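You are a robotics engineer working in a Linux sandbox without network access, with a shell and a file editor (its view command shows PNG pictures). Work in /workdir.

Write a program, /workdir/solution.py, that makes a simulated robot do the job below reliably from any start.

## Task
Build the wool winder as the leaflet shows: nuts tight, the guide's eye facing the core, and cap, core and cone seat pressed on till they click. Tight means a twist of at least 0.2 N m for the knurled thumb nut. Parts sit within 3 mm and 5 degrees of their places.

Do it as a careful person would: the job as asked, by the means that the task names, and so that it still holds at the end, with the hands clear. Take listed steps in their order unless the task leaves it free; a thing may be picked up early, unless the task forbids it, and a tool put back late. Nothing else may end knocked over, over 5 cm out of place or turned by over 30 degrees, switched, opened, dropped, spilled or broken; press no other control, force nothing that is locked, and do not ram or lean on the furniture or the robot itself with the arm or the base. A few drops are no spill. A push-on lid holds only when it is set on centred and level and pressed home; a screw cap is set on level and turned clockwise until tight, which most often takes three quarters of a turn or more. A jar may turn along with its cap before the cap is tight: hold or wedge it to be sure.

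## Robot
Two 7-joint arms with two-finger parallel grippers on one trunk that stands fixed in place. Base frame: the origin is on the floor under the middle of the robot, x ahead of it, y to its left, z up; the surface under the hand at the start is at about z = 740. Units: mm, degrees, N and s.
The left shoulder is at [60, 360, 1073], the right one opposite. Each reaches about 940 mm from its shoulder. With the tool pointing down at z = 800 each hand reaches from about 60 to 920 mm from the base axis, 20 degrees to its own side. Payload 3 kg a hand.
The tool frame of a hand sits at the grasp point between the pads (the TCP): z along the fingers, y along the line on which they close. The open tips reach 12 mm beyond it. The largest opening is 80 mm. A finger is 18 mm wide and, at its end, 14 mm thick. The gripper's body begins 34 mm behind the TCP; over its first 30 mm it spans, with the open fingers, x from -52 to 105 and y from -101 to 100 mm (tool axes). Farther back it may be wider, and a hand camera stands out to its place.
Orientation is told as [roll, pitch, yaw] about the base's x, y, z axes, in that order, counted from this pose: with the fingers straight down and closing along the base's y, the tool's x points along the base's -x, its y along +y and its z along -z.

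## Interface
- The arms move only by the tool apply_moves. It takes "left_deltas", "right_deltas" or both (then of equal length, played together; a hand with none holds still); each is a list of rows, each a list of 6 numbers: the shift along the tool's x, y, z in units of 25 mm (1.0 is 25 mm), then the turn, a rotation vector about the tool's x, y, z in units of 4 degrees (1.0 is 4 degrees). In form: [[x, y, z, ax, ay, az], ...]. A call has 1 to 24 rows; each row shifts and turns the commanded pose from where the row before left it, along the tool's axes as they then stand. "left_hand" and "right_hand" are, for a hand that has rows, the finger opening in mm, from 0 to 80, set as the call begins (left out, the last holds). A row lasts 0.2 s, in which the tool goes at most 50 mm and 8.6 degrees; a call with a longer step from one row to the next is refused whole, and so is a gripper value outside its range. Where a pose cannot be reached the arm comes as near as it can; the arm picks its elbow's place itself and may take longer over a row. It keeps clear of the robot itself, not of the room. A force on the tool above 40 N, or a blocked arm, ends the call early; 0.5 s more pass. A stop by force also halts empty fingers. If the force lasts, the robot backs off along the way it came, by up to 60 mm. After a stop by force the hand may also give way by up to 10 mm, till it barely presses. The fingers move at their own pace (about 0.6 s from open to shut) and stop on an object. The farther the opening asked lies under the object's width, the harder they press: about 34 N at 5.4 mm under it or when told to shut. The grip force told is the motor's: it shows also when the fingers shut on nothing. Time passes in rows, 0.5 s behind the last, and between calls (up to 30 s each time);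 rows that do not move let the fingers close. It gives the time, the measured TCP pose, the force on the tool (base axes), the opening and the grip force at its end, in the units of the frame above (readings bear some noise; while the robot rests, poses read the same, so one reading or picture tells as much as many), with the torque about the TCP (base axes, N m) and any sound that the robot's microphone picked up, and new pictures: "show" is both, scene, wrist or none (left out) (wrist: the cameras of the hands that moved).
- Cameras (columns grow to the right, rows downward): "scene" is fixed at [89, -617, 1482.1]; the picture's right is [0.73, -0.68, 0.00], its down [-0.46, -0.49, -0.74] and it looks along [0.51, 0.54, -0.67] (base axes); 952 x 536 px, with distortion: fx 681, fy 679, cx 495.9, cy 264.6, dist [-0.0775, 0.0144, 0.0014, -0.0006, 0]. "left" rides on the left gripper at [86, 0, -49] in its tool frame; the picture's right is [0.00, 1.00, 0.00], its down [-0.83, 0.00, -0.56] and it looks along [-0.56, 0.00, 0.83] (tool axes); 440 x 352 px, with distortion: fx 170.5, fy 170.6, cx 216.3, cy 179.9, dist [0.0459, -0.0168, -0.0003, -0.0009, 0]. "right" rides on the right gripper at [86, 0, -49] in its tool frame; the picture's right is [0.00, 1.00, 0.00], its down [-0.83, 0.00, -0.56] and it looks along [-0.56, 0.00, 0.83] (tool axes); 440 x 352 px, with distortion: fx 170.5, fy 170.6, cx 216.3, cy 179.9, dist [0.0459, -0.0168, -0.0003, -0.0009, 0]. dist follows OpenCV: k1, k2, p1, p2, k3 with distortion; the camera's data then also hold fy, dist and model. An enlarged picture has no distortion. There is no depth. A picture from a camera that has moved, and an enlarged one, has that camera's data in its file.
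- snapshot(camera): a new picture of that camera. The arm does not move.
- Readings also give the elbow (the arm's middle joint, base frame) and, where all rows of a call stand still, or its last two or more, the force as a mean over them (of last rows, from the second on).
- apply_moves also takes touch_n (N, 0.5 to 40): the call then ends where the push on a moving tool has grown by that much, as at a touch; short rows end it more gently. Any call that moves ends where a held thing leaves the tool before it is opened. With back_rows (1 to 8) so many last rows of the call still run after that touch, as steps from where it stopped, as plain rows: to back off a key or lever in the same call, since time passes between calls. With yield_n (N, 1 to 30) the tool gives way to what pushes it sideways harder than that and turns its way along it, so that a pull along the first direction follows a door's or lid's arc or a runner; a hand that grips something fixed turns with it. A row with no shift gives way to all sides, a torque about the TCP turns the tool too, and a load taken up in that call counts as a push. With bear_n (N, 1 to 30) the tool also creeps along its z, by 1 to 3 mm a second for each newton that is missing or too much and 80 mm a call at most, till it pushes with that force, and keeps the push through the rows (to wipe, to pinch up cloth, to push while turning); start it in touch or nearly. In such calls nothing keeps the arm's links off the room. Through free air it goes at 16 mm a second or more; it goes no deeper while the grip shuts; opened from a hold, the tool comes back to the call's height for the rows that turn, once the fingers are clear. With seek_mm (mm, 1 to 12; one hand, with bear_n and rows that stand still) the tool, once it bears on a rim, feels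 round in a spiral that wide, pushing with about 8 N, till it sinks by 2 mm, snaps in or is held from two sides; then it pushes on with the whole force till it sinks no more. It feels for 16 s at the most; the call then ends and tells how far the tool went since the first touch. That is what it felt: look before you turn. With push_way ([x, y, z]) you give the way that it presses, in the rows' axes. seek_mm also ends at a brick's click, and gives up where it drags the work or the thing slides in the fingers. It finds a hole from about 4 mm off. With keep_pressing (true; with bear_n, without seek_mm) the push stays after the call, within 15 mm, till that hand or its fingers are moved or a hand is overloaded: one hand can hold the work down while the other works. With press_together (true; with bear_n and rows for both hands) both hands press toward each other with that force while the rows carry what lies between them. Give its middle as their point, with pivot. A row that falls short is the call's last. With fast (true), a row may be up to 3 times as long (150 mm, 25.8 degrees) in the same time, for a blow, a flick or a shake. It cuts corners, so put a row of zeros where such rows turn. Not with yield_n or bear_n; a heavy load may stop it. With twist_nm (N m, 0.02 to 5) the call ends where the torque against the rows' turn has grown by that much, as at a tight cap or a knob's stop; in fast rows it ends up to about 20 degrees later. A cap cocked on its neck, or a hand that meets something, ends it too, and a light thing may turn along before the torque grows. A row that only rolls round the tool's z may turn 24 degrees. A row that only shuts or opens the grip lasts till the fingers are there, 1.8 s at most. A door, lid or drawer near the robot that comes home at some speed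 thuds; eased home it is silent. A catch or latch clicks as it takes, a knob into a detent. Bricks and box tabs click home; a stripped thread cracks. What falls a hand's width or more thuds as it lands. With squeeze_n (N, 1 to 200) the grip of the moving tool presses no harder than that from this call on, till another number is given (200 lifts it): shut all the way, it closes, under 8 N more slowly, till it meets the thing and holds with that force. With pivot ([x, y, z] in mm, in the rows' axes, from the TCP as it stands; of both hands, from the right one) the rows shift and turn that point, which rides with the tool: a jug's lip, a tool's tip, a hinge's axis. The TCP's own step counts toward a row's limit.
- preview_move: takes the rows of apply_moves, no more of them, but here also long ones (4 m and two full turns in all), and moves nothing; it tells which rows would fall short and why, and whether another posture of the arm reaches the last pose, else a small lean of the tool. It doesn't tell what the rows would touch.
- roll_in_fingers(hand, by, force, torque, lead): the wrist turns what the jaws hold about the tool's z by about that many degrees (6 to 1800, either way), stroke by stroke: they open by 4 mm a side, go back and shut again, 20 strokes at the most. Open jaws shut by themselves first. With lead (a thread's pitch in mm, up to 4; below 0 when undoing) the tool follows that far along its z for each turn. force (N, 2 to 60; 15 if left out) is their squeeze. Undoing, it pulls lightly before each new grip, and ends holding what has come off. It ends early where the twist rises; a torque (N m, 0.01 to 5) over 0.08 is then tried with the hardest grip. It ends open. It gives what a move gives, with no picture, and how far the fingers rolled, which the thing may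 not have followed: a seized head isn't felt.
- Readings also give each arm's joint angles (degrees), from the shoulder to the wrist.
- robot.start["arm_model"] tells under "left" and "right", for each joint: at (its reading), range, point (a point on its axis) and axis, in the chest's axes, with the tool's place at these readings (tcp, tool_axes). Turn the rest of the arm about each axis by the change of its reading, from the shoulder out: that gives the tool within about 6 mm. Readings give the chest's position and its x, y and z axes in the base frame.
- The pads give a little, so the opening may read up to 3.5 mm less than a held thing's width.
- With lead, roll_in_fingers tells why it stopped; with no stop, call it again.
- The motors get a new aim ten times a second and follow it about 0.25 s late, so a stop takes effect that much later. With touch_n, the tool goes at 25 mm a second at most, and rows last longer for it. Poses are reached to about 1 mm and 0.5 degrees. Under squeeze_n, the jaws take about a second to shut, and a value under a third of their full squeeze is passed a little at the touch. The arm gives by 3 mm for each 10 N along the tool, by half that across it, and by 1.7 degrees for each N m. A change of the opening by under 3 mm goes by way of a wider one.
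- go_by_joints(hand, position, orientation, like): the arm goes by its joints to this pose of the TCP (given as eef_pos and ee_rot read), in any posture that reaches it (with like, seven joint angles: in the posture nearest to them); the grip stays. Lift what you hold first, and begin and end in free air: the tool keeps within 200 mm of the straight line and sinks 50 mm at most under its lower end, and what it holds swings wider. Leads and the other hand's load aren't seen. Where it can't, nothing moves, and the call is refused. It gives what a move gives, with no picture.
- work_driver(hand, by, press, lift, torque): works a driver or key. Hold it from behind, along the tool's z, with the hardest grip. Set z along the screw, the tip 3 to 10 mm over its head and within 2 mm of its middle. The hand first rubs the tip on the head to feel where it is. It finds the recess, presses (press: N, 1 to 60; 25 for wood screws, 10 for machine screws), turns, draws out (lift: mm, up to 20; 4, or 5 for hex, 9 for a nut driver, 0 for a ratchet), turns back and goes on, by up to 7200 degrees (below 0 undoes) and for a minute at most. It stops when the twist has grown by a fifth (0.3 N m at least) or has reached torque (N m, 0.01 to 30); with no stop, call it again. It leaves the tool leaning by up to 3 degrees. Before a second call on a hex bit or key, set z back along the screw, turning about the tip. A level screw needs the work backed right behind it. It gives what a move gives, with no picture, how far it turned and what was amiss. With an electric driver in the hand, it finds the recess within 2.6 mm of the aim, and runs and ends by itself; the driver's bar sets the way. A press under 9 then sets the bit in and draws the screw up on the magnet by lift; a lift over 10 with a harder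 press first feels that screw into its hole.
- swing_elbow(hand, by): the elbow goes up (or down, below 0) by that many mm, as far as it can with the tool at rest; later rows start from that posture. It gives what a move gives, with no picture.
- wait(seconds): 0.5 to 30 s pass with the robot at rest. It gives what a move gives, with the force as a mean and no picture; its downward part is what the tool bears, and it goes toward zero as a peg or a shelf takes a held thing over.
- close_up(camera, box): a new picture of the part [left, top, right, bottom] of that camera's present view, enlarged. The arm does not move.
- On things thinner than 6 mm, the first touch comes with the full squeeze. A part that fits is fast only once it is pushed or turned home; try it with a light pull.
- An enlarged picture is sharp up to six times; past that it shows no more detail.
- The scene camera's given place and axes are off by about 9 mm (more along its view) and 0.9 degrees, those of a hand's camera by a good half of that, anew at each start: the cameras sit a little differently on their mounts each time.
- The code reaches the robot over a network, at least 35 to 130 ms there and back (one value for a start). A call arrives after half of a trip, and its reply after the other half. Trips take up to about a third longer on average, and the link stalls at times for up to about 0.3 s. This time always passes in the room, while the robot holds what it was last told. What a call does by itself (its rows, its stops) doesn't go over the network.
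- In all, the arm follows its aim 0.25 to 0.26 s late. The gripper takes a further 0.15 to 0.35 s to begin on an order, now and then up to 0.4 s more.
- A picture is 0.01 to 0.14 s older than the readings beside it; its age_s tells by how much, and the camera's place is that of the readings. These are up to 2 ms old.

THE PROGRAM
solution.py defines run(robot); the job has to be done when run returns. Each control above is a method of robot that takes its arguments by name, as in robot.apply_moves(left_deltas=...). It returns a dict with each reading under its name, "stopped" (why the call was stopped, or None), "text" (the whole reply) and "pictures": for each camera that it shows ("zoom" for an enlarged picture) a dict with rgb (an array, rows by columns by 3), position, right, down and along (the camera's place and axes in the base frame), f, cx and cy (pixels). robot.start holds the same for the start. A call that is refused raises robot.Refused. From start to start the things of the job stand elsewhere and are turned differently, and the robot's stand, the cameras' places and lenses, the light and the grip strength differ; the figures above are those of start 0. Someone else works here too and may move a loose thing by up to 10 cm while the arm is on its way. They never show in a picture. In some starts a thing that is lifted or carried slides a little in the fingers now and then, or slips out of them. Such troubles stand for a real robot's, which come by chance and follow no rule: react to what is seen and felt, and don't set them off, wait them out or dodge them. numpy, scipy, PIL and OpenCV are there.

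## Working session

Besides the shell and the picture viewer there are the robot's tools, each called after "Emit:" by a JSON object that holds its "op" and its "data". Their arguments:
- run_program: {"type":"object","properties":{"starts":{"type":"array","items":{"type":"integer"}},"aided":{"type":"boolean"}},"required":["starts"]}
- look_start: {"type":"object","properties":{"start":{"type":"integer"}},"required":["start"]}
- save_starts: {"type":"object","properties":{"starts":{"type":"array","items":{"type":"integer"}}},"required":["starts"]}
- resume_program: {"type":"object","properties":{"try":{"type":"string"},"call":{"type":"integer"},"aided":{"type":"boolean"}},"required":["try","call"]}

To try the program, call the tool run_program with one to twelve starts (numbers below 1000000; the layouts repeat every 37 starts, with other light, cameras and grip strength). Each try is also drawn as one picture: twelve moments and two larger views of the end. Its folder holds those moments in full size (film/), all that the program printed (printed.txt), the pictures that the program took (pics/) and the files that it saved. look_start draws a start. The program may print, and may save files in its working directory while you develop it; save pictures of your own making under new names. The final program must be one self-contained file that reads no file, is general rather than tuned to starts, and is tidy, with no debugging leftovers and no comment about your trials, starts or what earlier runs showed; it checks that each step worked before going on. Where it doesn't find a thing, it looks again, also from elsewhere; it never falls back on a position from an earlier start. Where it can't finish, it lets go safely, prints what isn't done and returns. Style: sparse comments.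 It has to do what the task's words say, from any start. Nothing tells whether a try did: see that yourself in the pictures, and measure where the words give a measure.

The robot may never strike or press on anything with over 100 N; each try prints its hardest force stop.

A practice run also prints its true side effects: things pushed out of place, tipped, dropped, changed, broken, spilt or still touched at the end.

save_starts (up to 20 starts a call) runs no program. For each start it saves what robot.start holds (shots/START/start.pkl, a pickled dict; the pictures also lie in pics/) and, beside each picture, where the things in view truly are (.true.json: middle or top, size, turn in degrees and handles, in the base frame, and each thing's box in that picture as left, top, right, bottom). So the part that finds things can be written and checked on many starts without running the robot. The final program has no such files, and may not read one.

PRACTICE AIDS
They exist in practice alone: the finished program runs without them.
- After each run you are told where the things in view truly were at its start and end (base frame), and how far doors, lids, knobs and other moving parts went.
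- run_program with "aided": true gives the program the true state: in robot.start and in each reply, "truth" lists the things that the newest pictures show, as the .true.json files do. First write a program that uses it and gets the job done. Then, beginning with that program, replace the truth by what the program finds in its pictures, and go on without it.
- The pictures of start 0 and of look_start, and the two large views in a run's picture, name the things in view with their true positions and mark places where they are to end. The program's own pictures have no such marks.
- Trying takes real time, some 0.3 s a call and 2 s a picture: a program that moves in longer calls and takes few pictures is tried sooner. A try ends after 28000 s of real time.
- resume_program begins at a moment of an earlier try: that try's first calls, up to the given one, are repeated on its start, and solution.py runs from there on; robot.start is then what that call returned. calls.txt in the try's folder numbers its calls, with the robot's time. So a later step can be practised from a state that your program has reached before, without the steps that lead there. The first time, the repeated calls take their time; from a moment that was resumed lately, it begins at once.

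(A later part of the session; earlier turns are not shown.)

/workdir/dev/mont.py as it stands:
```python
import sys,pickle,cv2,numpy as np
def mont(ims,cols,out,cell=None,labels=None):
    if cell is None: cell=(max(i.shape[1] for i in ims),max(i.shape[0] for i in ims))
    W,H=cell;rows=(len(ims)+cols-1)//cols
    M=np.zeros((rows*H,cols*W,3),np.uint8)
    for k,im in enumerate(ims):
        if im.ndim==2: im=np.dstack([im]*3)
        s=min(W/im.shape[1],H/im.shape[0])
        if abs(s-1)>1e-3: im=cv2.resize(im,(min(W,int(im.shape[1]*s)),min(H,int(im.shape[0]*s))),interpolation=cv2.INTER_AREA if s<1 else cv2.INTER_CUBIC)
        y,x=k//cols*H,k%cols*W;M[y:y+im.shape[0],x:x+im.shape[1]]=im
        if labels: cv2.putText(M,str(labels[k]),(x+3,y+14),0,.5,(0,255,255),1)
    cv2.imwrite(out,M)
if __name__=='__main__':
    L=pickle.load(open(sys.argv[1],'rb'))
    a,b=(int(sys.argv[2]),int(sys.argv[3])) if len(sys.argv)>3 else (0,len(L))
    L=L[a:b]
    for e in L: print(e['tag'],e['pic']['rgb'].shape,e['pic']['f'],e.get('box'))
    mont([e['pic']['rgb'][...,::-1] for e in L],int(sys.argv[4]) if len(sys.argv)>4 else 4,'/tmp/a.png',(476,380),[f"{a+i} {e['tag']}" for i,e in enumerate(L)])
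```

```bash
cd /workdir/dev; cat m_models.py; cat dbg.py
```

```text
# ---------------------------------------------------------------- the winder's parts

TABLE = 740.0
PLATE = 12.0
STUD_1, AXLE_A, AXLE_B, AXLE_C, STUD_2 = (-55, 0), (0, 0), (60.7, 0), (97.3, 0), (151.2, 0)
PEG, TENSION_STUD, SOCKET = (231.6, 0), (186.3, -65.3), (97.3, -70.3)
BASE_OUTLINE = rectangle(-84.1, 265.8, -94.8, 44.3)
LABEL = rectangle(-58.9, 45.6, -84.5, -62.1)

# where the fingers can close: a line from z0 to z1, the width there and the ways to close
Hold = namedtuple('Hold', 'z0 z1 width at turns', defaults=((0, 0), tuple(range(0, 360, 15))))


class Kind:
    def __init__(self, name, shape, colours='', holds=(), count=1, period=0, tone=(0, 9), flips=False,
                 clarity=1.0, step=3.5):
        self.name, self.shape, self.holds, self.count = name, shape, holds, count
        self.colours, self.trim = (names.split() for names in colours.partition('+')[::2])
        self.period, self.tone, self.flips, self.clarity = period, tone, flips, clarity
        self.round = period < 180
        self.corners, self.cloud = shape.corners, shape.cloud(step)
        self.middle = (self.corners.min(0) + self.corners.max(0)) / 2
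        self.radius = np.linalg.norm(self.corners - self.middle, axis=1).max()
        self.height = self.corners[:, 2].max()
        sides = np.sort(np.ptp(self.corners, axis=0))
        self.areas = 0.6 * sides[0] * sides[1], sides[1] * sides[2]

    def resting(self, R, level=TABLE):
        return Pose([0, 0, level - (self.corners @ R[2]).min()], R)

    def rests(self):
        """The ways in which it can lie on a flat surface, the usual one first."""
        weights = [ConvexHull(piece).volume for piece in self.shape.pieces]
        mass = np.average([piece.mean(0) for piece in self.shape.pieces], 0, weights)
        hull = ConvexHull(self.corners)
        ups = []
        for face, corners in zip(hull.equations, self.corners[hull.simplices]):
            foot = mass - face[:3] * (face[:3] @ mass + face[3])
            share = np.linalg.lstsq(np.r_[corners.T, [[1, 1, 1]]], np.r_[foot, 1], rcond=None)[0]
            up = np.array([np.hypot(*face[:2]), 0, -face[2]]) if self.round else -face[:3]
            if share.min() > -0.12 and all(angle_between(up, other) > 9 for other in ups):
                ups.append(up)
        return [swing(up, UP) for up in sorted(ups, key=lambda up: -up[2]) if not (self.flips and up[2] < -0.5)]


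def tube(radius, height, bore):
    return Shape().drum(radius, 0, height).ring(bore, height, n=24)


def gear(teeth, tip, hub, hexagon):
    shape = Shape().solid(polygon(tip - 2, 24), 0, 10)
    for k in range(teeth):
        Q = rot_z(360 * k / teeth)
        for side in (1, -1):
            shape.line(Q @ [tip - 3.2, side * 1.58, 10], Q @ [tip - 0.3, side * 0.83, 10], 2)
        shape.line(Q @ [tip, -0.83, 10], Q @ [tip, 0.83, 10], 1)
    if hexagon:
        return shape.drum(hub, 10, 32).prism(polygon(9.35, 6, phase=30), 32, 44).ring(4.05, 44, n=24)
    return shape.drum(hub, 10, 22).ring(4.05, 22, n=24)


def spring_shape():
    shape = tube(6.55, 17.6, 4.7)
    for k in range(5):
        shape.ring(6.55, 1.6 + 3.2 * k, n=18)
    return shape


def cover_shape():
    shape = Shape().prism(rectangle(-70.3, 166.4, -26.1, 26.1), 0, 6, 30)
    for at, r in ((STUD_1, 3.47), (AXLE_A, 11.57), (AXLE_B, 4.44), (AXLE_C, 11.57), (STUD_2, 3.47)):
        shape.ring(r, 6, at, 24)
    return shape


def crank_shape():
    knob = (44.3, 0)
    shape = tube(14.42, 23.9, 4.3).prism(rectangle(12, 51.6, -7.5, 7.5), 17.5, 23.2, 12)
    shape.cone(5.6, 23.2, 10, 32, knob, 3).cone(10, 32, 10, 56.1, knob)
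    return shape.cone(10, 56.1, 8, 57.5, knob, 2).ring(8, 57.5, knob, 24)


def guide_shape():
    shape = Shape().prism(rectangle(-7.45, 7.45, -7.45, 7.45), 18.7, 47.3, 12).cone(2.4, 47.3, 2.4, 90, n=24)
    shape.solid(rectangle(-5, 5, -5, 5), 0, 18.7)
    eye, forward = np.array([0, 0, 103.5]), turn([90, 0, 0])
    for r in (13.6, 8.1):
        shape.points.append(at_height(polygon(r, 24), 0) @ forward.T + eye)
        shape.tangents.append(at_height(polygon(1, 24, phase=90), 0) @ forward.T)
    outer, inner = polygon(13.3, 10), polygon(8.8, 10)
    for k in range(10):
        sector = np.array([outer[k - 1], outer[k], inner[k], inner[k - 1]])
        shape.pieces.append(np.r_[at_height(sector, -2.4), at_height(sector, 2.4)] @ forward.T + eye)
    return shape


def fittings_shape():
    shape = Shape().outline(LABEL, PLATE - 0.3, 20).solid(LABEL, PLATE - 1, PLATE - 0.6)
    for at, r, top in ((STUD_1, 3, 59.1), (AXLE_A, 4, 79.7), (AXLE_B, 4, 45.6), (AXLE_C, 4, 55.6),
                       (STUD_2, 3, 59.1), (PEG, 5, 25.2), (TENSION_STUD, 3, 75.1)):
        shape.cone(r, PLATE, r, top - 0.4, at, 12).ring(r - 1.15, top, at, 14)
    for at in (AXLE_A, AXLE_B, AXLE_C):
        shape.ring(6.85, 13.6, at, 20).solid(polygon(6.85, 10, at), PLATE, 13.4)
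    shape.drum(10.9, PLATE, 23.7, TENSION_STUD).prism(rectangle(-11, 11, -11, 11) + SOCKET, PLATE, 29.6)
    shape.outline(rectangle(-5.35, 5.35, -5.35, 5.35) + SOCKET, 29.6)
    return shape.solid(rectangle(-108, -84, -39, -11), 0, 8).solid(rectangle(266, 290, -39, -11), 0, 8)


def rack_shape():
    shape = Shape().prism(rectangle(-30.1, 30.1, -20.3, 147), 0, 7, 20).prism(rectangle(-11, 11, -11, 11), 7, 25)
    shape.drum(2.4, 7, 20, (0, 39), 12).drum(3.65, 7, 28, (0, 80.5), 12)
    return shape.prism(rectangle(-14, 14, 121, 130.5), 7, 24)


def stand_shape():
    shape = Shape().solid(rectangle(-28, 132, -5, 5), 0, 14)
    return shape.solid(rectangle(-34.5, -21.5, -35, 35), 0, 14).solid(rectangle(125.5, 138.5, -35, 35), 0, 14)


def leaflet_shape():
    shape = Shape()
    shape.pieces.append(np.r_[at_height(rectangle(-212, 212, -2, 200), 0),
                              at_height(rectangle(-212, 212, 130, 200), 275)])
    return shape


BLACK, GREY, WHITE = (0, 0.62), (0.35, 1.6), (0.7, 9)
WHITE_GEAR = Kind('white gear', gear(36, 37.85, 11, True), 'plain', [Hold(11, 32, 22)], period=60, tone=WHITE)
YELLOW_GEAR = Kind('yellow gear', gear(24, 25.8, 9, False), 'yellow', [Hold(11, 22, 18), Hold(0, 10, 51)],
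                   period=15)
ORANGE_GEAR = Kind('orange gear', gear(12, 13.8, 11, True), 'red wood', [Hold(11, 32, 22), Hold(0, 10, 27)], period=60)
SPACER = Kind('spacer', tube(8, 25, 3.45), 'plain', [Hold(0, 25, 16)], 2, tone=BLACK, flips=True)
COVER = Kind('gear cover', cover_shape(), 'plain', [Hold(0, 6, 52.2, (u, 0), (0, 180)) for u in (48, 36, 64)],
             period=360, tone=WHITE, flips=True, step=5)
NUT = Kind('thumb nut', Shape().solid(polygon(7.5, 12), 0, 5.2).drum(13.35, 5.2, 16.2).ring(3.3, 16.2, n=24),
           'plain', [Hold(5.2, 16.2, 26.5)], 3, tone=GREY)
CRANK = Kind('crank', crank_shape(), 'red + plain', [Hold(0, 24, 29), Hold(32, 56, 20, (44.3, 0))], period=360)
PLATTER = Kind('platter', Shape().drum(14.25, 0, 12.5).drum(26.9, 12.5, 20.85).drum(11.45, 20.85, 38.6)
               .cone(11.45, 38.6, 9.25, 41.3, n=2).ring(9.25, 41.3), 'plain',
               [Hold(22, 38.6, 23), Hold(0, 12, 28.5), Hold(12.5, 20.85, 54)], tone=BLACK)
CAP = Kind('axle cap', Shape().drum(8.95, 0, 13).cone(8.95, 13, 5, 16, n=3).ring(5, 16, n=24), 'plain',
           [Hold(0, 13, 18)], tone=BLACK)
CORE = Kind('core', Shape().drum(26, 0, 7.9).drum(16.9, 7.9, 20.1).cone(16.9, 20.1, 14.45, 80.4, n=20)
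            .ring(14.45, 80.4).cone(14.45, 80.4, 12, 82, n=1), 'teal',
            [Hold(55, 80, 30), Hold(9, 40, 33.5), Hold(0, 7.9, 52)])
DISC = Kind('tension disc', Shape().solid(polygon(6, 12), 0, 9.05).drum(14, 1.2, 7.85).ring(3.55, 9.1, n=24),
            'plain', [Hold(1.2, 7.85, 28)], 2, tone=WHITE, flips=True)
SPRING = Kind('tension spring', spring_shape(), 'plain', [Hold(0, 17.6, 13)], tone=GREY, flips=True,
              clarity=0.7)
CONE = Kind('cone seat', Shape().drum(25, 0, 15.2).cone(25, 15.2, 23, 26.4, n=5).cone(23, 26.4, 14.45, 35.75, n=5)
            .ring(14.45, 35.75), 'plain', [Hold(0, 18, 50)], tone=GREY, clarity=0.8)
GUIDE = Kind('yarn guide', guide_shape(), 'green + plain',
             [Hold(91, 116, 5.4, (0, 0), (0, 180)), Hold(19, 47, 15, (0, 0), (0, 90, 180, 270))], period=180)
SOCKET_RIM = Kind('socket', Shape().outline(polygon(9.75, 6, phase=30), 0, 14).solid(polygon(14, 6), 1, 2), period=60)
FITTINGS = fittings_shape()
BASE = Kind('base', fittings_shape().outline(BASE_OUTLINE, PLATE - 0.8, 60).solid(BASE_OUTLINE, 0, PLATE - 0.6),
            'blue', period=360, step=4)
RACK = Kind('rack', rack_shape(), 'wood', period=360, step=5)
STAND = Kind('stand', stand_shape(), 'wood', period=360, step=5)
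LEAFLET = Kind('leaflet', leaflet_shape(), 'plain blue teal green red yellow wood', period=360, step=5)
WALL = Kind('wall', Shape().solid(rectangle(-950, 950, 200, 215), 699, 700), step=5)
PARTS = (WHITE_GEAR, YELLOW_GEAR, ORANGE_GEAR, SPACER, COVER, NUT, CRANK, PLATTER, CAP, CORE, DISC, SPRING, CONE,
         GUIDE)


def alikes(kind):
    return next((group for group in ((NUT, DISC), (SPACER, CAP, SPRING)) if kind in group), (kind,))


class Seat:
    """A part's place on the base: its height there, and the height at which it first meets the work."""

    def __init__(self, kind, at, height, entry, finish=None, drop=0.0):
        self.kind, self.at, self.height, self.entry, self.finish, self.drop = kind, at, height, entry, finish, drop
        self.thing, self.done = None, False

    def covers(self, other):
        under_cover = other.at[1] == 0 and other.at != PEG
        return self.height > other.height and (self.at == other.at or other.height <= 37 <= self.height
                                               and under_cover and self.at[1] == 0)


def leaflet_steps():
    return [Seat(WHITE_GEAR, AXLE_A, 14, 79.7), Seat(YELLOW_GEAR, AXLE_B, 14, 45.6), Seat(ORANGE_GEAR, AXLE_C, 14, 55.6),
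            Seat(SPACER, STUD_1, 12, 59.1), Seat(SPACER, STUD_2, 12, 59.1), Seat(COVER, AXLE_A, 37, 79.7),
            Seat(NUT, STUD_1, 43, 59.1, 'screw'), Seat(NUT, STUD_2, 43, 59.1, 'screw'),
            Seat(CRANK, AXLE_A, 46, 79.7), Seat(PLATTER, AXLE_C, 46, 58),
            Seat(CAP, AXLE_A, 70.5, 79.7, 'press'), Seat(CORE, AXLE_C, 67, 87.3, 'press'),
            Seat(DISC, TENSION_STUD, 24, 75.1, drop=6.5), Seat(DISC, TENSION_STUD, 33, 75.1),
            Seat(SPRING, TENSION_STUD, 42, 75.1), Seat(NUT, TENSION_STUD, 59.6, 75.1, 'screw'),
            Seat(CONE, PEG, 12, 25.2, 'press'), Seat(GUIDE, SOCKET, 12, 29.6)]


# the gear whose turn decides how a part must be turned, and the part's step: a tooth or a side of the hexagon
KEYED = {YELLOW_GEAR: (WHITE_GEAR, 15), ORANGE_GEAR: (YELLOW_GEAR, 30), CRANK: (WHITE_GEAR, 60),
         PLATTER: (ORANGE_GEAR, 60)}
TOOTH = {WHITE_GEAR: 10, YELLOW_GEAR: 15, ORANGE_GEAR: 30}
import pickle,sys,time,glob
from sol import *
from mont import mont
np.set_printoptions(precision=2,suppress=True,linewidth=170)
PAL=dict(table=(90,140,90),plain=(255,255,255),blue=(255,80,0),teal=(255,255,0),green=(0,255,0),yellow=(0,255,255),red=(0,0,255),wood=(0,120,200))
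def labels(v):
    n,t=v.sorted;im=np.zeros(v.rgb.shape,np.uint8)
    for k,c in PAL.items():im[n==COLOURS.index(k)]=c
    im[(n==2)&(t<.62)]=(0,0,0);return im
def draw(v,items,z=1,im=None):
    im=cv2.resize(v.rgb[...,::-1] if im is None else im,None,fx=z,fy=z,interpolation=cv2.INTER_CUBIC)
    for shape,pose in items:
        e=Edges(v,shape,pose)
        for p in e.pixels: cv2.circle(im,tuple((((p+.5)*z-.5)*8).astype(int)),8,(255,0,255),-1,cv2.LINE_AA,3)
    return im
def load(run): return pickle.load(open(glob.glob(f'/workdir/runs/{run}')[0]+'/log.pkl','rb'))
def calls(run):
    f=open(sorted(glob.glob(f'/workdir/runs/{run}'))[-1]+'/log.pkl','rb');out=[]
    while True:
        try: out.append(pickle.load(f))
        except Exception: return out
def opened(r):
    r=dict(r);r['pictures']={n:{**p,'rgb':cv2.imdecode(p['rgb'],1)} for n,p in r['pictures'].items()};return r
class End(BaseException): pass
class Replay:
    replayed=True
    class Refused(Exception):pass
    def __init__(s,run,stop=10**9):
        s.L=calls(run);s.start=opened(s.L[0][2]);s.n=0;s.clock=0;s.stop=stop
    def __getattr__(s,name):
        def call(**k):
            s.n+=1
            if s.n>=min(len(s.L),s.stop): raise End()
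            if name=='preview_move' and s.L[s.n][0]!=name: s.n-=1;return {'text':''}
            while s.L[s.n][0]!=name and (name=='close_up' or s.L[s.n][0]=='preview_move'): s.n+=1
            if s.L[s.n][0]!=name:
                s.n-=1;m=s.n
                while s.L[m][0] not in('apply_moves','start'):m-=1
                return opened(s.L[m][2])
            r=s.L[s.n][2];s.clock=r.get('clock',s.clock);return opened(r)
        return call
NAMES={'large white gear':WHITE_GEAR,'yellow gear':YELLOW_GEAR,'small orange gear':ORANGE_GEAR,'black spacer':SPACER,'gear cover':COVER,'red crank':CRANK,'black platter':PLATTER,'yarn guide':GUIDE,'white tension disc':DISC,'tension spring':SPRING,'black axle cap':CAP,'teal core':CORE,'knurled thumb nut':NUT}
def truths(L):
    out=[]
    for n,k,r in L:
        for t in r.get('truth') or []:
            kind=NAMES.get(t['name'],CONE if 'cone' in t['name'] else None)
            if kind and not any(k is kind and norm(c-t['centre'])<3 for k,c,_ in out): out.append((kind,np.array(t['centre']),t))
    return out
def compare(w,L):
    T=truths(L);bad=[];err=[]
    for kind,c,t in T:
        x=min(w.parts(),key=lambda x:norm(x.centre-c));d=norm(x.centre-c)
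        if x.kind is not kind: bad.append(f'{kind.name} as {x.kind.name}'+str({k.name[:9]:round(float(v),2) for k,v in x.scores.items()}))
        if d>(7 if kind is CRANK else 3.5): bad.append(f'{kind.name}{c} off {d:.0f}')
        elif kind is not CRANK: err.append(d)
    print(len(T),'true',len(w.parts()),'found; mean err %.2f max %.2f'%(np.mean(err),np.max(err)),'min score',np.round(min(t.scores[t.kind] or 9 for t in w.parts()),2),bad)

import sol
_h=open('/workdir/dev/hook.py').read();exec(_h[_h.index('_KINDS = '):_h.index('def _saving')])
sol.note=lambda *a:print(*[round(float(w),2) if isinstance(w,(float,np.floating)) else w for w in a])
class Still:
    "answers previews only"
    def __init__(s,run): s.start=opened(calls(run)[0][2])
    def preview_move(s,**k): return {'text':''}
def job_at(run,n,replay=False):
    r=Replay(run) if replay else Still(run)
    j=Job(r);_restore(j,pickle.load(open(sorted(glob.glob(f'/workdir/runs/{run}'))[-1]+f'/state_{n}.pkl','rb')))
    if replay: r.n=n
    return j
_job_at=job_at
def job_at(run,n,replay=False):
    j=_job_at(run,n,replay)
    if not replay:
        for a in j.world.arms:
            def play(rows,opening=None,a=a,**k):
                for row in np.array(rows): a.aim=a.aim@Pose(row[:3]*25,turn(row[3:]*4))
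                a.pose=a.aim
                if a.load:a.load.pose=a.pose@a.grip
                return True
            a.play=play
    return j
```

```bash
cd /workdir/dev; cat m_vision.py
```

```text
# ---------------------------------------------------------------- pictures

# log(red / green) and log(blue / green) of each colour, with the table's as the camera's white balance
TABLE_CHROMA = np.array([-0.25, -0.21])
CHROMAS = [('table', -0.25, -0.21), ('table', -0.43, -0.38), ('plain', 0.0, 0.0), ('plain', 0.0, -0.1),
           ('blue', -0.3, 0.24), ('blue', -0.55, 0.35), ('teal', -0.8, 0.0), ('teal', -1.3, 0.02),
           ('green', -0.85, -0.75), ('yellow', 0.2, -1.15), ('yellow', 0.3, -1.7), ('red', 0.9, -0.7),
           ('red', 0.65, -0.15), ('red', 1.2, -0.2), ('wood', 0.28, -0.5)]
COLOURS = ['table', 'blue', 'plain', 'teal', 'green', 'yellow', 'red', 'wood']
FAINT = 0.25


def chroma_of(rgb):
    soft = cv2.GaussianBlur(rgb.astype(np.float32), (0, 0), 0.8) + 5
    return np.log(soft[..., ::2] / soft[..., 1:2]), soft.mean(2)


class Camera:
    """What is known of a hand's camera: how it sits on its mount and how it shows the table."""

    def __init__(self):
        self.mount, self.tint, self.light = np.zeros(7), np.zeros(2), 140.0

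    def balance(self, views):
        chroma, light = (np.concatenate(x) for x in zip(*(chroma_of(view.rgb[::2, ::2]) for view in views)))
        green = (chroma[..., 0] < -0.08) & (chroma[..., 1] < -0.04) & (light > 50)
        if green.any():
            self.tint, self.light = np.median(chroma[green], 0) - TABLE_CHROMA, np.median(light[green])


class View:
    """A picture without distortion and the camera that took it."""

    def __init__(self, picture, camera, hand):
        self.rgb, self.camera, self.hand = np.ascontiguousarray(picture['rgb']), camera, hand
        self.f, self.c = picture['f'], np.array([picture['cx'], picture['cy']])
        axes = Rotation.from_matrix(np.c_[picture['right'], picture['down'], picture['along']])
        self.given = Pose(picture['position'], axes.as_matrix())
        self.size = np.array(self.rgb.shape[1::-1])
        self.blockers = [hand]
        self.soft = cv2.GaussianBlur(np.sqrt(self.rgb.astype(np.float32) + 12), (0, 0), 0.9)
        self.update()

    def update(self):
        mount = self.camera.mount
        self.pose = self.given @ Pose(mount[:3], turn(mount[3:6]))
        self.focal = self.f * (1 + mount[6] / 100)

    def sorted(self):
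        """Each pixel's colour, and its brightness as a share of the table's around it."""
        chroma, light = chroma_of(self.rgb)
        chroma -= self.camera.tint.astype(np.float32)
        nearest = np.argmin([(chroma[..., 0] - a) ** 2 + (chroma[..., 1] - b) ** 2 for _, a, b in CHROMAS], 0)
        names = np.array([COLOURS.index(name) for name, _, _ in CHROMAS], np.uint8)[nearest]
        table = ((names == COLOURS.index('table')) & (light > 35)).astype(np.float32)
        weight, total = (cv2.blur(x, (151, 151)) for x in (table, table * light))
        tone = light * (weight + 0.01) / (total + 0.008 * self.camera.light)
        names[(tone < 0.3) & (names <= COLOURS.index('blue'))] = COLOURS.index('plain')
        return names, tone

    def grain(self):
        """The way of the edge at each pixel, as a doubled angle, with a length under one."""
        gx, gy = (cv2.Sobel(self.soft, -1, a, 1 - a, scale=1 / 8) for a in (1, 0))
        xx, yy, xy = (gx * gx).sum(2), (gy * gy).sum(2), (gx * gy).sum(2)
        return np.dstack([xx - yy, 2 * xy]) / (xx + yy + FAINT ** 2)[..., None]

    def mask(self, *colours):
        return np.isin(COLOURS, colours)[self.sorted[0]]

    def project(self, points):
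        q = (np.asarray(points, float) - self.pose.p) @ self.pose.R
        scale = self.focal / np.maximum(q[..., 2], 1.0)
        return np.stack([q[..., 0] * scale + self.c[0], q[..., 1] * scale + self.c[1]], -1)

    def rays(self, pixels):
        d = (np.asarray(pixels, float) - self.c) / self.focal
        return np.concatenate([d, np.ones_like(d[..., :1])], -1) @ self.pose.R.T

    def on_level(self, pixels, z):
        d = self.rays(pixels)
        return self.pose.p + d * (z - self.pose.p[2]) / np.minimum(d[..., 2:], -1e-3)

    def scale(self, point):
        """Pixels per mm at a point."""
        return self.focal / max((point - self.pose.p) @ self.pose.axis, 1.0)

    def inside(self, pixels, border=2):
        return ((pixels >= border) & (pixels <= self.size - 1 - border)).all(-1)

    def shows(self, points, border=2):
        """The share of these points that lie in the picture."""
        return self.inside(self.project(points), border).mean()

    def sees(self, points):
        """The share of these points that lie in the picture and behind nothing."""
        seen = self.inside(self.project(points))
        for shape, pose in self.blockers:
            seen[seen] = ~shape.hides(pose.inv(points[seen]), pose.inv(self.pose.p), 0.3)
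        return seen.mean()

    def showing(self, mask):
        """This view with a mask for its picture."""
        view = copy.copy(self)
        view.soft = cv2.GaussianBlur(np.dstack([mask * np.float32(3)] * 3), (0, 0), 1.2)
        return view

    def silhouette(self, shape, pose):
        mask = np.zeros(self.size[::-1], np.uint8)
        pixels = (np.clip(self.project(pose(shape.corners)), -2e4, 2e4) * 16).astype(np.int32)
        for piece in np.split(pixels, np.cumsum([len(piece) for piece in shape.pieces[:-1]], dtype=int)):
            cv2.fillConvexPoly(mask, cv2.convexHull(piece), 1, shift=4)
        return mask.view(bool)


class Edges:
    """Where a picture should show the edges of a shape, and what it shows across them."""

    STEP = 0.5

    def __init__(self, view, shape, pose):
        eye = pose.inv(view.pose.p)
        points, tangents = shape.edges(eye)
        world = pose(points)
        pixels = view.project(world)
        along = view.project(world + tangents @ pose.R.T * 0.1) - pixels
        self.scale = view.scale(world.mean(0))
        keep = view.inside(pixels, 3) & (np.linalg.norm(along, axis=1) > 0.025 * self.scale)
        keep[keep] = ~shape.hides(points[keep], eye)
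        for other, place in view.blockers:
            keep[keep] = ~other.hides(place.inv(world[keep]), place.inv(view.pose.p), 0.3)
        self.view, self.points = view, points[keep]
        self.world, self.pixels, self.normals = world[keep], pixels[keep], unit(along[keep][:, ::-1] * [1, -1])
        self.offsets = self.strength = self.ridge = None

    def support(self, shifts=((0, 0, 0),)):
        """For each shift, how well the picture's edges follow the shape's: about 0 for chance, 1 at best."""
        if len(self.points) < 8:
            return np.zeros(len(shifts))
        some = slice(None, None, len(self.points) // 200 + 1)
        view, (nx, ny) = self.view, self.normals[some].T
        points, shifts = np.float32(view.pose.inv(self.world[some])), np.float32(np.array(shifts) @ view.pose.R)
        x, y, z = (points[:, i] + shifts[:, [i]] for i in range(3))
        x, y = (np.float32(view.focal) * q / z + np.float32(c) for q, c in zip((x, y), view.c))
        grain = cv2.remap(view.grain, x, y, cv2.INTER_LINEAR).reshape(len(shifts), -1)
        return grain @ np.float32(np.c_[nx * nx - ny * ny, 2 * nx * ny]).ravel() / len(points)

    def sample(self, reach):
        half = int(max(reach * self.scale, 3) / self.STEP) + 2
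        self.offsets = np.arange(-half, half + 1) * self.STEP
        steps = np.arange(-half - 1, half + 2) * self.STEP
        x, y = (np.float32(self.pixels[:, [i]] + steps * self.normals[:, [i]]) for i in (0, 1))
        nx, ny = np.float32(self.normals.T[..., None])
        profile = sum(cv2.remap(self.view.soft, x + k * ny, y - k * nx, cv2.INTER_CUBIC,
                                borderMode=cv2.BORDER_REPLICATE) for k in (-1.6, 0, 1.6)) / 3
        self.strength = s = np.sqrt((profile[:, 2:] - profile[:, :-2]) ** 2 @ np.ones(3, np.float32))
        self.ridge = np.zeros_like(s)
        self.ridge[:, 1:-1] = np.sqrt(s[:, 1:-1]) * ((s[:, 1:-1] >= s[:, :-2]) & (s[:, 1:-1] > s[:, 2:]))
        return self

    def shift(self, pose):
        return ((self.view.project(pose(self.points)) - self.pixels) * self.normals).sum(1)

    def peaks(self, around, spread):
        """For each point the offset of the best edge near an offset, and its weight."""
        s = self.strength
        merit = self.ridge * np.exp(-0.5 * ((self.offsets - around[:, None]).astype(np.float32) / spread) ** 2)
        k = np.clip(merit.argmax(1), 1, s.shape[1] - 2)
        i = np.arange(len(k))
        a, b, c = s[i, k - 1], s[i, k], s[i, k + 1]
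        offset = self.offsets[k] + self.STEP * np.clip((c - a) / np.maximum(2 * (2 * b - a - c), 1e-6), -1, 1)
        return offset, b ** 2 / (b ** 2 + FAINT ** 2) * (self.ridge[i, k] > 0)


def support(views, kind, pose):
    edges = [Edges(view, kind.shape, pose) for view in views]
    return sum(e.support()[0] * len(e.points) for e in edges) / max(sum(len(e.points) for e in edges), 1)


def snap(view, kind, poses, radius, ways=((1, 0, 0), (0, 1, 0))):
    """The pose, among these and their shifts along two ways, whose edges the picture shows best."""
    step = max(1.5 / view.scale(poses[0](kind.middle)), radius / 24)
    count = int(radius / step)
    grid = (np.indices((2 * count + 1,) * 2).reshape(2, -1).T - count) * step
    grid = grid[np.hypot(*grid.T) <= radius]
    shifts, toll = grid @ np.array(ways, float), 0.03 * (grid ** 2).sum(1) / max(radius, 1) ** 2
    scores = np.array([Edges(view, kind.shape, pose).support(shifts) - toll for pose in poses])
    i, k = np.unravel_index(scores.argmax(), scores.shape)
    return poses[i].shifted(shifts[k])


def adjust(views, shape, place, spreads, reaches, x=None):
    """Fits the argument of place, which gives the shape's pose, to the edges in the views."""
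    prior = 1 / np.array(spreads, float) ** 2
    x = np.zeros(len(prior)) if x is None else x
    for reach in reaches:
        pose = place(x)
        edges = [e.sample(2 * reach) for e in (Edges(view, shape, pose) for view in views) if len(e.points)]
        if not edges:
            break
        J = np.array([np.concatenate([e.shift(pose) for e in edges])
                      for pose in map(place, x + 0.02 * np.eye(len(x)))]).T / 0.02
        counts = [len(e.points) for e in edges]
        scale = np.repeat([e.scale for e in edges], counts)
        noise = np.maximum(0.3 * scale, 1.2) * max(reach, 1)
        d = np.zeros(len(x))
        for _ in range(4):
            now = np.split(J @ d, np.cumsum(counts)[:-1])
            offset, weight = np.hstack([e.peaks(c, max(reach * e.scale, 1.2)) for e, c in zip(edges, now)])
            weight = weight / (noise * (1 + ((offset - J @ d) / np.maximum(reach * scale / 2, 0.6)) ** 2)) ** 2
            d = np.linalg.solve(J.T @ (J * weight[:, None]) + np.diag(prior), J.T @ (weight * offset) - prior * x)
        x = x + d
    place(x)
    return x


def refine(views, kind, pose, spreads, axes=np.eye(3), reaches=(1.6, 0.9, 0.6)):
    """Fits a pose; the spreads tell how far it may shift along the axes and turn about them."""
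    middle = pose(kind.middle)

    def place(x):
        vector = axes @ x[3:]
        if not kind.period:
            vector = vector - pose.axis * (vector @ pose.axis)
        return pose.turned(vector, middle).shifted(axes @ x[:3])

    return place(adjust(views, kind.shape, place, spreads, reaches))


def spins(kind, pose, step=2.0, span=None):
    """The pose turned about the part's own axis, in steps."""
    span = kind.period if span is None else span
    return [pose @ Pose(R=rot_z(a)) for a in np.arange(-span / 2, span / 2 + 0.1, step)]


def centre_of(mask):
    x, y, w, h = cv2.boundingRect(mask.view(np.uint8))
    m = cv2.moments(mask[y:y + h + 1, x:x + w + 1].astype(np.uint8), True)
    return np.array([m['m10'], m['m01']]) / max(m['m00'], 1) + [x, y]


class Blob:
    """A patch of a part's main colour; where the picture is not 'telling', a part could hide."""

    def __init__(self, view, mask, telling):
        self.view, self.mask, self.telling = view, mask, telling | mask
        self.centre, self.area = centre_of(mask), np.count_nonzero(mask)

    def shown(self, kind, pose):
        return self.view.silhouette(kind.shape, pose) & self.telling

    def overlap(self, kind, pose):
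        whole = self.view.silhouette(kind.shape, pose)
        shown = whole & self.telling
        share = np.count_nonzero(shown) / max(np.count_nonzero(whole), 1)
        return np.count_nonzero(shown & self.mask) / np.count_nonzero(shown | self.mask) * min(1, 0.3 + share)

    def place(self, kind, pose):
        """The pose shifted on its level till the part covers the patch."""
        middle = pose(kind.middle)
        aim = self.view.on_level(self.centre, middle[2])
        pose = pose.shifted(aim - middle)
        for _ in range(2):
            shown = self.shown(kind, pose)
            if shown.any():
                pose = pose.shifted(aim - self.view.on_level(centre_of(shown), middle[2]))
        return pose

    def fits_tone(self, kind):
        tone = np.percentile(self.view.sorted[1][self.mask], 60)
        return float(np.clip(1 - 3 * max(kind.tone[0] - tone, tone - kind.tone[1]), 0.3, 1))


def disc_of(radius):
    return cv2.getStructuringElement(cv2.MORPH_ELLIPSE, (2 * int(radius) + 1,) * 2)
```

```bash
cd /workdir/dev; cat m_geo.py; ls ../runs/017_start0 ../runs/017_start0/film
```

```text
import copy
import functools
import itertools
from collections import namedtuple

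import cv2
import numpy as np
from scipy import ndimage
from scipy.spatial import ConvexHull
from scipy.spatial.transform import Rotation

UP = np.array([0.0, 0.0, 1.0])
TOOL_DOWN = np.diag([-1.0, 1.0, -1.0])


# ---------------------------------------------------------------- geometry

def norm(v):
    return float(np.sqrt(np.dot(v, v)))


def unit(v):
    v = np.asarray(v, float)
    return v / np.sqrt((v * v).sum(-1, keepdims=True) + 1e-18)


def turn(vector):
    """Rotation matrix of a rotation vector in degrees."""
    return cv2.Rodrigues(np.radians(np.asarray(vector, float)))[0]


def turn_of(R):
    return np.degrees(Rotation.from_matrix(R).as_rotvec())


def rot_z(angle):
    return turn([0, 0, angle])


def wrap(angle, period=360.0):
    return (angle + period / 2) % period - period / 2


def heading(v):
    return float(np.degrees(np.arctan2(v[1], v[0])))


def angle_between(a, b):
    return float(np.degrees(np.arccos(np.clip(unit(a) @ unit(b), -1, 1))))


def swing(a, b):
    """The least rotation that takes direction a to direction b."""
    axis = np.cross(a, b)
    if norm(axis) < 1e-9:
        axis = np.cross(a, [0.6, 0.8, 0.1])
    return turn(unit(axis) * angle_between(a, b))


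class Pose:
    def __init__(self, p=(0, 0, 0), R=None):
        self.p = np.array(p, float)
        self.R = np.eye(3) if R is None else np.array(R, float)

    def __matmul__(self, other):
        return Pose(self(other.p), self.R @ other.R)

    def __call__(self, points):
        return np.asarray(points, float) @ self.R.T + self.p

    @property
    def inv(self):
        return Pose(-self.R.T @ self.p, self.R.T)

    @property
    def axis(self):
        return self.R[:, 2]

    @property
    def yaw(self):
        return heading(self.R[:, 0])

    def shifted(self, d):
        return Pose(self.p + d, self.R)

    def raised(self, dz):
        return self.shifted(UP * dz)

    def turned(self, vector, about=None):
        about = self.p if about is None else about
        Q = turn(vector)
        return Pose(about + Q @ (self.p - about), Q @ self.R)


def polygon(radius, sides, at=(0, 0), phase=0.0):
    a = np.radians(phase) + np.arange(sides) * 2 * np.pi / sides
    return np.c_[at[0] + radius * np.cos(a), at[1] + radius * np.sin(a)]


def rectangle(x0, x1, y0, y1):
    return np.array([[x0, y0], [x1, y0], [x1, y1], [x0, y1]], float)


def at_height(xy, z):
    return np.c_[xy, np.full(len(xy), float(z))]


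def patch(a, b, c, d, step):
    across = np.linspace(0, 1, int(max(norm(b - a), norm(d - c)) / step) + 2)[:, None]
    along = np.linspace(0, 1, int(max(norm(c - a), norm(d - b)) / step) + 2)[:, None, None]
    return ((a + across * (b - a)) * (1 - along) + (c + across * (d - c)) * along).reshape(-1, 3)


def thinned(points, cell):
    return points[np.unique(np.round(points / cell) @ [1, 1e4, 1e8], return_index=True)[1]]


class Shape:
    """A body of convex pieces, with the edges that a camera sees on it."""

    def __init__(self):
        self.points, self.tangents, self.cones, self.pieces = [], [], [], []

    def line(self, a, b, n=6):
        a, b = np.array(a, float), np.array(b, float)
        self.points.append(a + np.outer((np.arange(n) + 0.5) / n, b - a))
        self.tangents.append(np.tile(unit(b - a), (n, 1)))
        return self

    def outline(self, xy, z, n=6):
        corners = at_height(xy, z)
        for a, b in zip(corners, np.roll(corners, -1, 0)):
            self.line(a, b, n)
        return self

    def ring(self, r, z, at=(0, 0), n=36):
        self.points.append(at_height(polygon(r, n, at), z))
        self.tangents.append(at_height(polygon(1, n, phase=90), 0))
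        return self

    def solid(self, xy, z0, z1):
        self.pieces.append(np.r_[at_height(xy, z0), at_height(xy, z1)])
        return self

    def prism(self, xy, z0, z1, n=6, foot=True):
        self.outline(xy, z1, n)
        if foot:
            self.outline(xy, z0, n)
        for x, y in xy:
            self.line((x, y, z0), (x, y, z1), max(2, n // 2))
        return self.solid(xy, z0, z1)

    def cone(self, r0, z0, r1, z1, at=(0, 0), n=8):
        self.cones += [(r0, z0, r1, z1, *at, (k // 2 + 0.5) / n) for k in range(2 * n)]
        self.pieces.append(np.r_[at_height(polygon(r0, 20, at), z0), at_height(polygon(r1, 20, at), z1)])
        return self

    def drum(self, r, z0, z1, at=(0, 0), n=36, foot=True):
        if foot:
            self.ring(r, z0, at, n)
        return self.ring(r, z1, at, n).cone(r, z0, r, z1, at, max(3, n // 5))

    def fixed_edges(self):
        return np.vstack(self.points), np.vstack(self.tangents)

    def edges(self, eye):
        """Points on the edges and on the outlines seen from the eye, and their tangents."""
        if not self.cones:
            return self.fixed_edges
        r0, z0, r1, z1, x, y, share = np.array(self.cones).T
        reach = r0 + (r1 - r0) * (eye[2] - z0) / (z1 - z0)
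        spread = np.arccos(np.clip(reach / np.maximum(np.hypot(eye[0] - x, eye[1] - y), 1e-6), -1, 1))
        a = np.arctan2(eye[1] - y, eye[0] - x) + spread * np.resize([1, -1], len(x))
        low = np.stack([x + r0 * np.cos(a), y + r0 * np.sin(a), z0], 1)
        along = np.stack([(r1 - r0) * np.cos(a), (r1 - r0) * np.sin(a), z1 - z0], 1)
        tangents = unit(along) * (np.sin(spread) > 1e-3)[:, None]
        return np.r_[self.fixed_edges[0], low + share[:, None] * along], np.r_[self.fixed_edges[1], tangents]

    def faces(self):
        """The planes of all pieces, and where each piece's planes begin."""
        planes = [np.unique(ConvexHull(piece).equations.round(3), axis=0) for piece in self.pieces]
        return np.vstack(planes).astype(np.float32), np.cumsum([0] + [len(p) for p in planes])

    def balls(self):
        centres = np.array([piece.mean(0) for piece in self.pieces])
        return centres, np.array([np.linalg.norm(p - c, axis=1).max() for p, c in zip(self.pieces, centres)])

    def corners(self):
        return np.vstack(self.pieces)

    def hides(self, points, eye, slack=0.25):
        hidden = np.zeros(len(points), bool)
        if not len(points) or not self.pieces:
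            return hidden
        (planes, starts), (centres, radii) = self.faces, self.balls
        sight = points - eye
        toward = unit(sight) @ (centres - eye).T
        crossed = (toward ** 2 > ((centres - eye) ** 2).sum(1) - radii ** 2).any(0)
        far = planes[:, :3] @ eye + planes[:, 3] + slack
        scaled, sight = (planes[:, :3] / -far[:, None]).astype(np.float32), sight.T.astype(np.float32)
        for i in np.flatnonzero(crossed):
            w, front = scaled[starts[i]:starts[i + 1]] @ sight, far[starts[i]:starts[i + 1]] > 0
            hidden |= w[front].min(0, initial=1e9) > w[~front].max(0, initial=1)
        return hidden

    def distance(self, points):
        """A lower bound of each point's distance from the body."""
        planes, starts = self.faces
        d = planes[:, :3] @ points.T.astype(np.float32) + planes[:, 3:]
        return np.min([d[a:b].max(0) for a, b in zip(starts, starts[1:])], 0)

    def cloud(self, step):
        """Points on the surface, about a step apart."""
        points = []
        for piece in self.pieces:
            low, high = np.split(piece, 2)
            for a, b, c, d in zip(low, np.roll(low, -1, 0), high, np.roll(high, -1, 0)):
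                for face in ((a, b, c, d), (a, b, low.mean(0), low.mean(0)), (c, d, high.mean(0), high.mean(0))):
                    points.append(patch(*face, step))
        return thinned(np.vstack(points), 0.6 * step)
../runs/017_start0:
calls.txt
film
film.png
log.pkl
notes.txt
pics
printed.txt
solution.py
state_110.pkl
state_124.pkl
state_138.pkl
state_185.pkl
state_199.pkl
state_250.pkl
state_266.pkl
state_291.pkl
state_305.pkl
state_309.pkl
state_323.pkl
state_338.pkl
state_341.pkl
state_35.pkl
state_356.pkl
state_383.pkl
state_398.pkl
state_50.pkl
state_502.pkl
state_516.pkl
state_531.pkl
state_62.pkl
state_77.pkl
state_92.pkl

../runs/017_start0/film:
00_0s.png
01_25s.png
02_76s.png
03_110s.png
04_156s.png
05_202s.png
06_280s.png
07_348s.png
08_489s.png
09_608s.png
10_789s.png
11_875s.png
```

View /workdir/runs/017_start0/film.png

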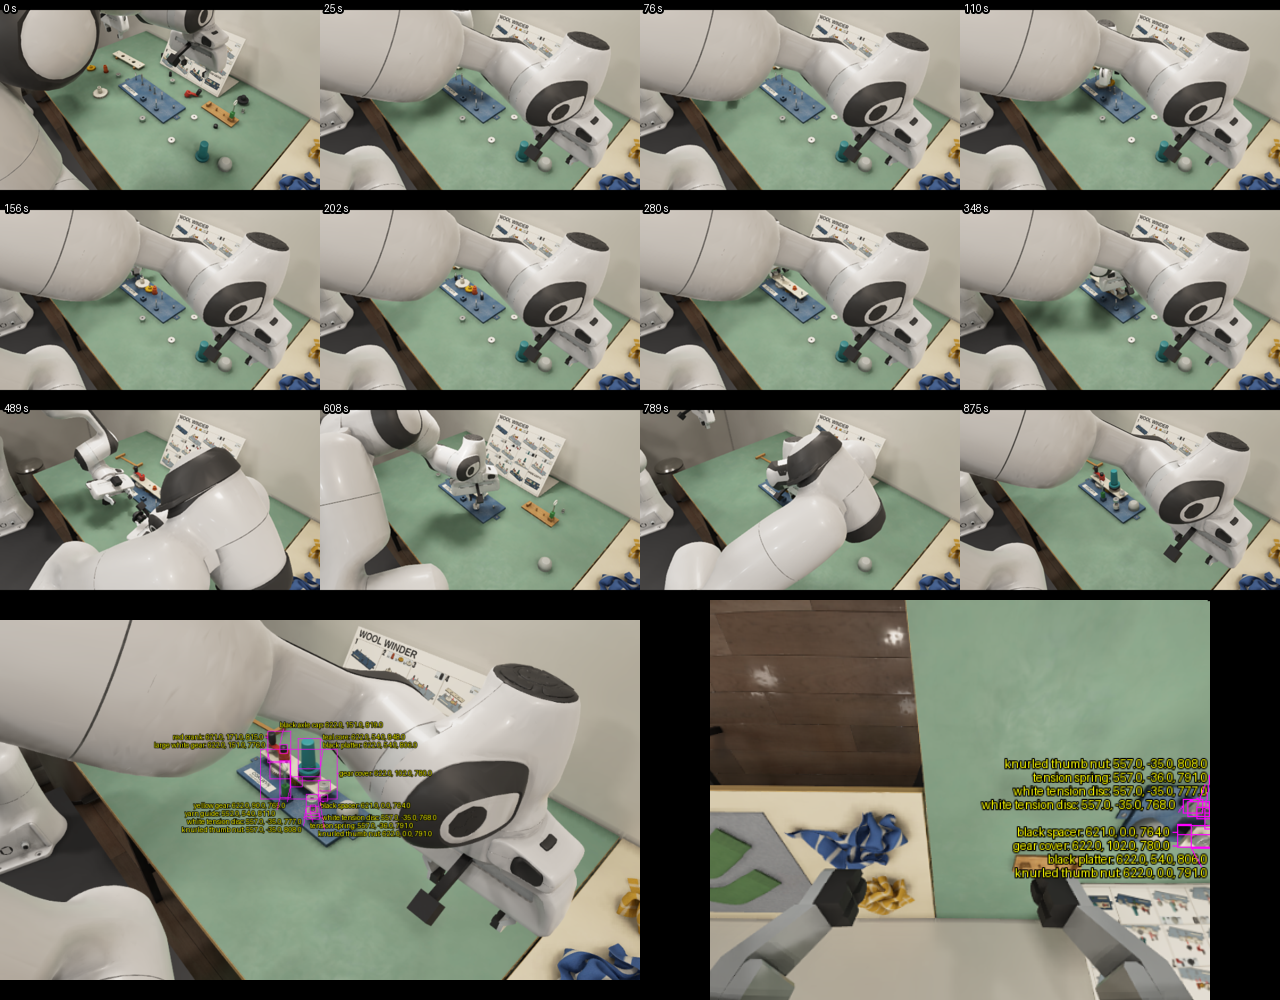

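```bash
cd /workdir/runs; tail -22 017_start0/notes.txt; sed -n '525,540p' 017_start0/calls.txt | cut -c1-220; echo; grep -n "" 017_start12/notes.txt | sed -n '/^[0-9]*:\[38[0-9]/,$p' | cut -c1-230
```

```text
[489 796s]   stroke 116.5 z 62.2 w 25.8 [-2.   0.4  0.5] [ 0.12  0.06 -0.02] None
[494 802s]   stroke 77.1 z 61.7 w 26.0 [-1.  -2.7  1.1] [-0.08  0.    0.01] stopped in row 5 (right hand): the torque grew by the amount asked; the commanded pose is now the measured one
[499 813s]   torque -101.1 [ 0.3 -0.7  0.3] [-0.06 -0.14  0.23] None
[500 814s]   torque -105.9 [ 0.7 -0.6 -0.4] [0.03 0.02 0.33] None
[502 816s] == fit cone seat
[504 820s] examine cone seat ((cone seat 0.44)) [-0.28  0.89  0.14]
[504 820s] grasp right cone seat tcp in part [ 0.  0. 16.] lean 0.0 roll (425.98 -51.88) q7 -5.9
[507 825s]   shut 49.4 error [-0.37  0.04  0.17] force [-0.1 -0.5 -0.4]
[509 828s]   load (0.69 0.63) [ 0.55 -0.3   0.14] [0.06 0.4  0.  ]
[509 828s]   base shift False [0. 0. 0.]
[513 833s]   lowered 0.08 force [-0.8  0.4 -2. ] off [0.17 0.21]
[516 835s]   verify cone seat 0.66 [-0.21  0.07  0.3 ] turn 0.0
[516 835s] == fit yarn guide
[518 838s] examine yarn guide ((yarn guide 0.63)) [-0.47  1.03  0.  ]
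[518 838s] grasp right yarn guide tcp in part [  0.   0. 113.] lean 0.0 roll (611.78 3.73) q7 32.5
[521 843s]   shut 4.6 error [ 0.66 -0.63  1.32] force [-0.5  0.1  0.1]
[523 848s]   load (0.63 0.58) [0.17 0.01 0.3 ] [-0.01  0.28  0.04]
[523 848s]   base shift True [ 0.  -0.6 -0. ]
[527 853s]   lowered -0.42 force [-0.2 -0.1  2.9] off [0.42 0.37]
[530 856s]   verify yarn guide 0.55 [0.12 0.07 0.43] turn 2.09
[531 858s] TROUBLE the right arm did not get through ((left [ 430.   480.  1032.6] None) (right [549.1  60.6 920.4] None))
[537 871s]   verify yarn guide 0.47 [-1.64 -0.11  0.5 ] turn -2.14
525 850.3 s apply_moves
526 851.0 s apply_moves
527 852.8 s apply_moves
528 854.5 s apply_moves
529 855.6 s apply_moves
530 855.7 s close_up
531 858.0 s apply_moves
532 858.8 s apply_moves
533 860.1 s go_by_joints
534 861.5 s apply_moves
535 867.4 s go_by_joints
536 870.9 s apply_moves
537 871.0 s close_up
538 875.0 s apply_moves

177:[382 682s]   lowered -0.21 force [ 1.1  2.5 -0.6] off [-0.44 -0.7 ]
178:[385 685s]   verify tension disc 0.92 [-0.57  0.31  0.33] turn -0.0
179:[385 685s] == fit tension disc
180:[390 698s] study ((thumb nut 0.25) (tension disc 0.16)) [ 712.63 -213.38  773.48] [0.69 0.72 0.03]
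181:[390 698s] TROUBLE the tension disc could not be taken ((left [ 431.5  476.9 1029.1] None) (right [ 713.7 -226.2  823.9] None))
182:[391 703s] == fit tension disc
183:[393 705s] examine tension disc ((tension disc 0.96)) [ 0.12 -0.04 -0.02]
184:[393 705s] grasp right tension disc tcp in part [ 0.   0.  13.2] lean 0.0 roll (413.25 -138.05) q7 -107.5
185:[396 710s]   shut 26.5 error [ 0.22  0.06 -0.64] force [0.  0.3 0.1]
186:[398 714s]   load (0.81 0.75) [ 0.   -0.28 -0.49] [0.01 0.23 0.  ]
187:[398 714s]   base shift True [ 0.28  0.52 -0.  ]
188:[398 714s]   verify tension disc 0.92 [-0.62  1.41  0.01] turn 0.0
189:[401 718s]   lowered 23.35 force [0.2 0.3 1.7] off [-0.21  0.16]
190:[402 723s]   sought 0.45 force [ 1.  -1.2 -0.2] off [-0.13 -0.9 ] clock: 722.8
191:[405 725s]   verify tension disc 0.8 [-0.16 -0.75  0.21] turn 0.0
192:[405 725s] == fit tension spring
193:[409 735s] examine tension spring ((spacer 0.32) (axle cap 0.35) (tension spring 0.47)) [-2.68 -8.32 -0.01]
194:[409 735s] grasp right tension spring tcp in part [ 0.  0. 22.] lean 0.0 roll (588.56 87.72) q7 103.1
195:[413 740s]   shut 12.4 error [ 0.08 -0.66 -0.79] force [ 0.  -1.2 -0.5]
196:[415 744s]   load (0.45 0.48) [-6.79  0.4  -0.3 ] [ -0.07 -11.51  -0.01]
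197:[415 744s]   base shift True [-0.66  0.36 -0.  ]
198:[415 744s]   verify tension disc 0.89 [-1.55  1.33 -0.24] turn -0.0
199:[415 744s]   verify tension disc 0.84 [-0.8  -0.65 -0.18] turn -0.0
200:[419 750s]   lowered -0.45 force [0.2 0.9 0.5] off [ 0.47 -0.94]
201:[422 752s]   verify tension spring 0.09 [0.87 1.2  0.1 ] turn -0.0
202:[424 755s]   verify tension spring 0.22 [-1.23  1.39 -0.04] turn -0.0
203:[426 758s]   verify tension spring 0.08 [ 0.63  1.72 -0.18] turn -0.0
204:[429 766s]   verify tension spring 0.02 [ 0.13 -0.24  0.16] turn -0.0
205:[429 766s] TROUBLE the tension spring is not on its seat ((left [558.4 -32.2 874.4] None) (right [ 427.3 -481.6 1029.8] None))
206:[429 766s] == fit tension spring
207:[429 766s] search tension spring 0
208:[441 795s] TROUBLE the tension spring could not be taken ((left [ 537.4 -309.8  845.6] None) (right [ 432.9 -480.2 1027.9] None))
209:[441 795s] == fit tension spring
210:[441 795s] search tension spring 0
211:[470 848s] TROUBLE the tension spring could not be taken ((left [ 432.6  480.2 1028.7] None) (right [530.4 -63.  828.2] None))
212:[470 848s] == fit tension spring
213:[470 848s] search tension spring 0
214:[477 861s] study ((spacer 0.2) (axle cap 0.22) (tension spring 0.54)) [485.74 -36.33 746.49] [ 1.    0.03 -0.  ]
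215:[477 861s] TROUBLE the tension spring could not be taken ((left [493.2 -40.2 811.2] None) (right [ 432.8 -480.9 1032.8] None))
```

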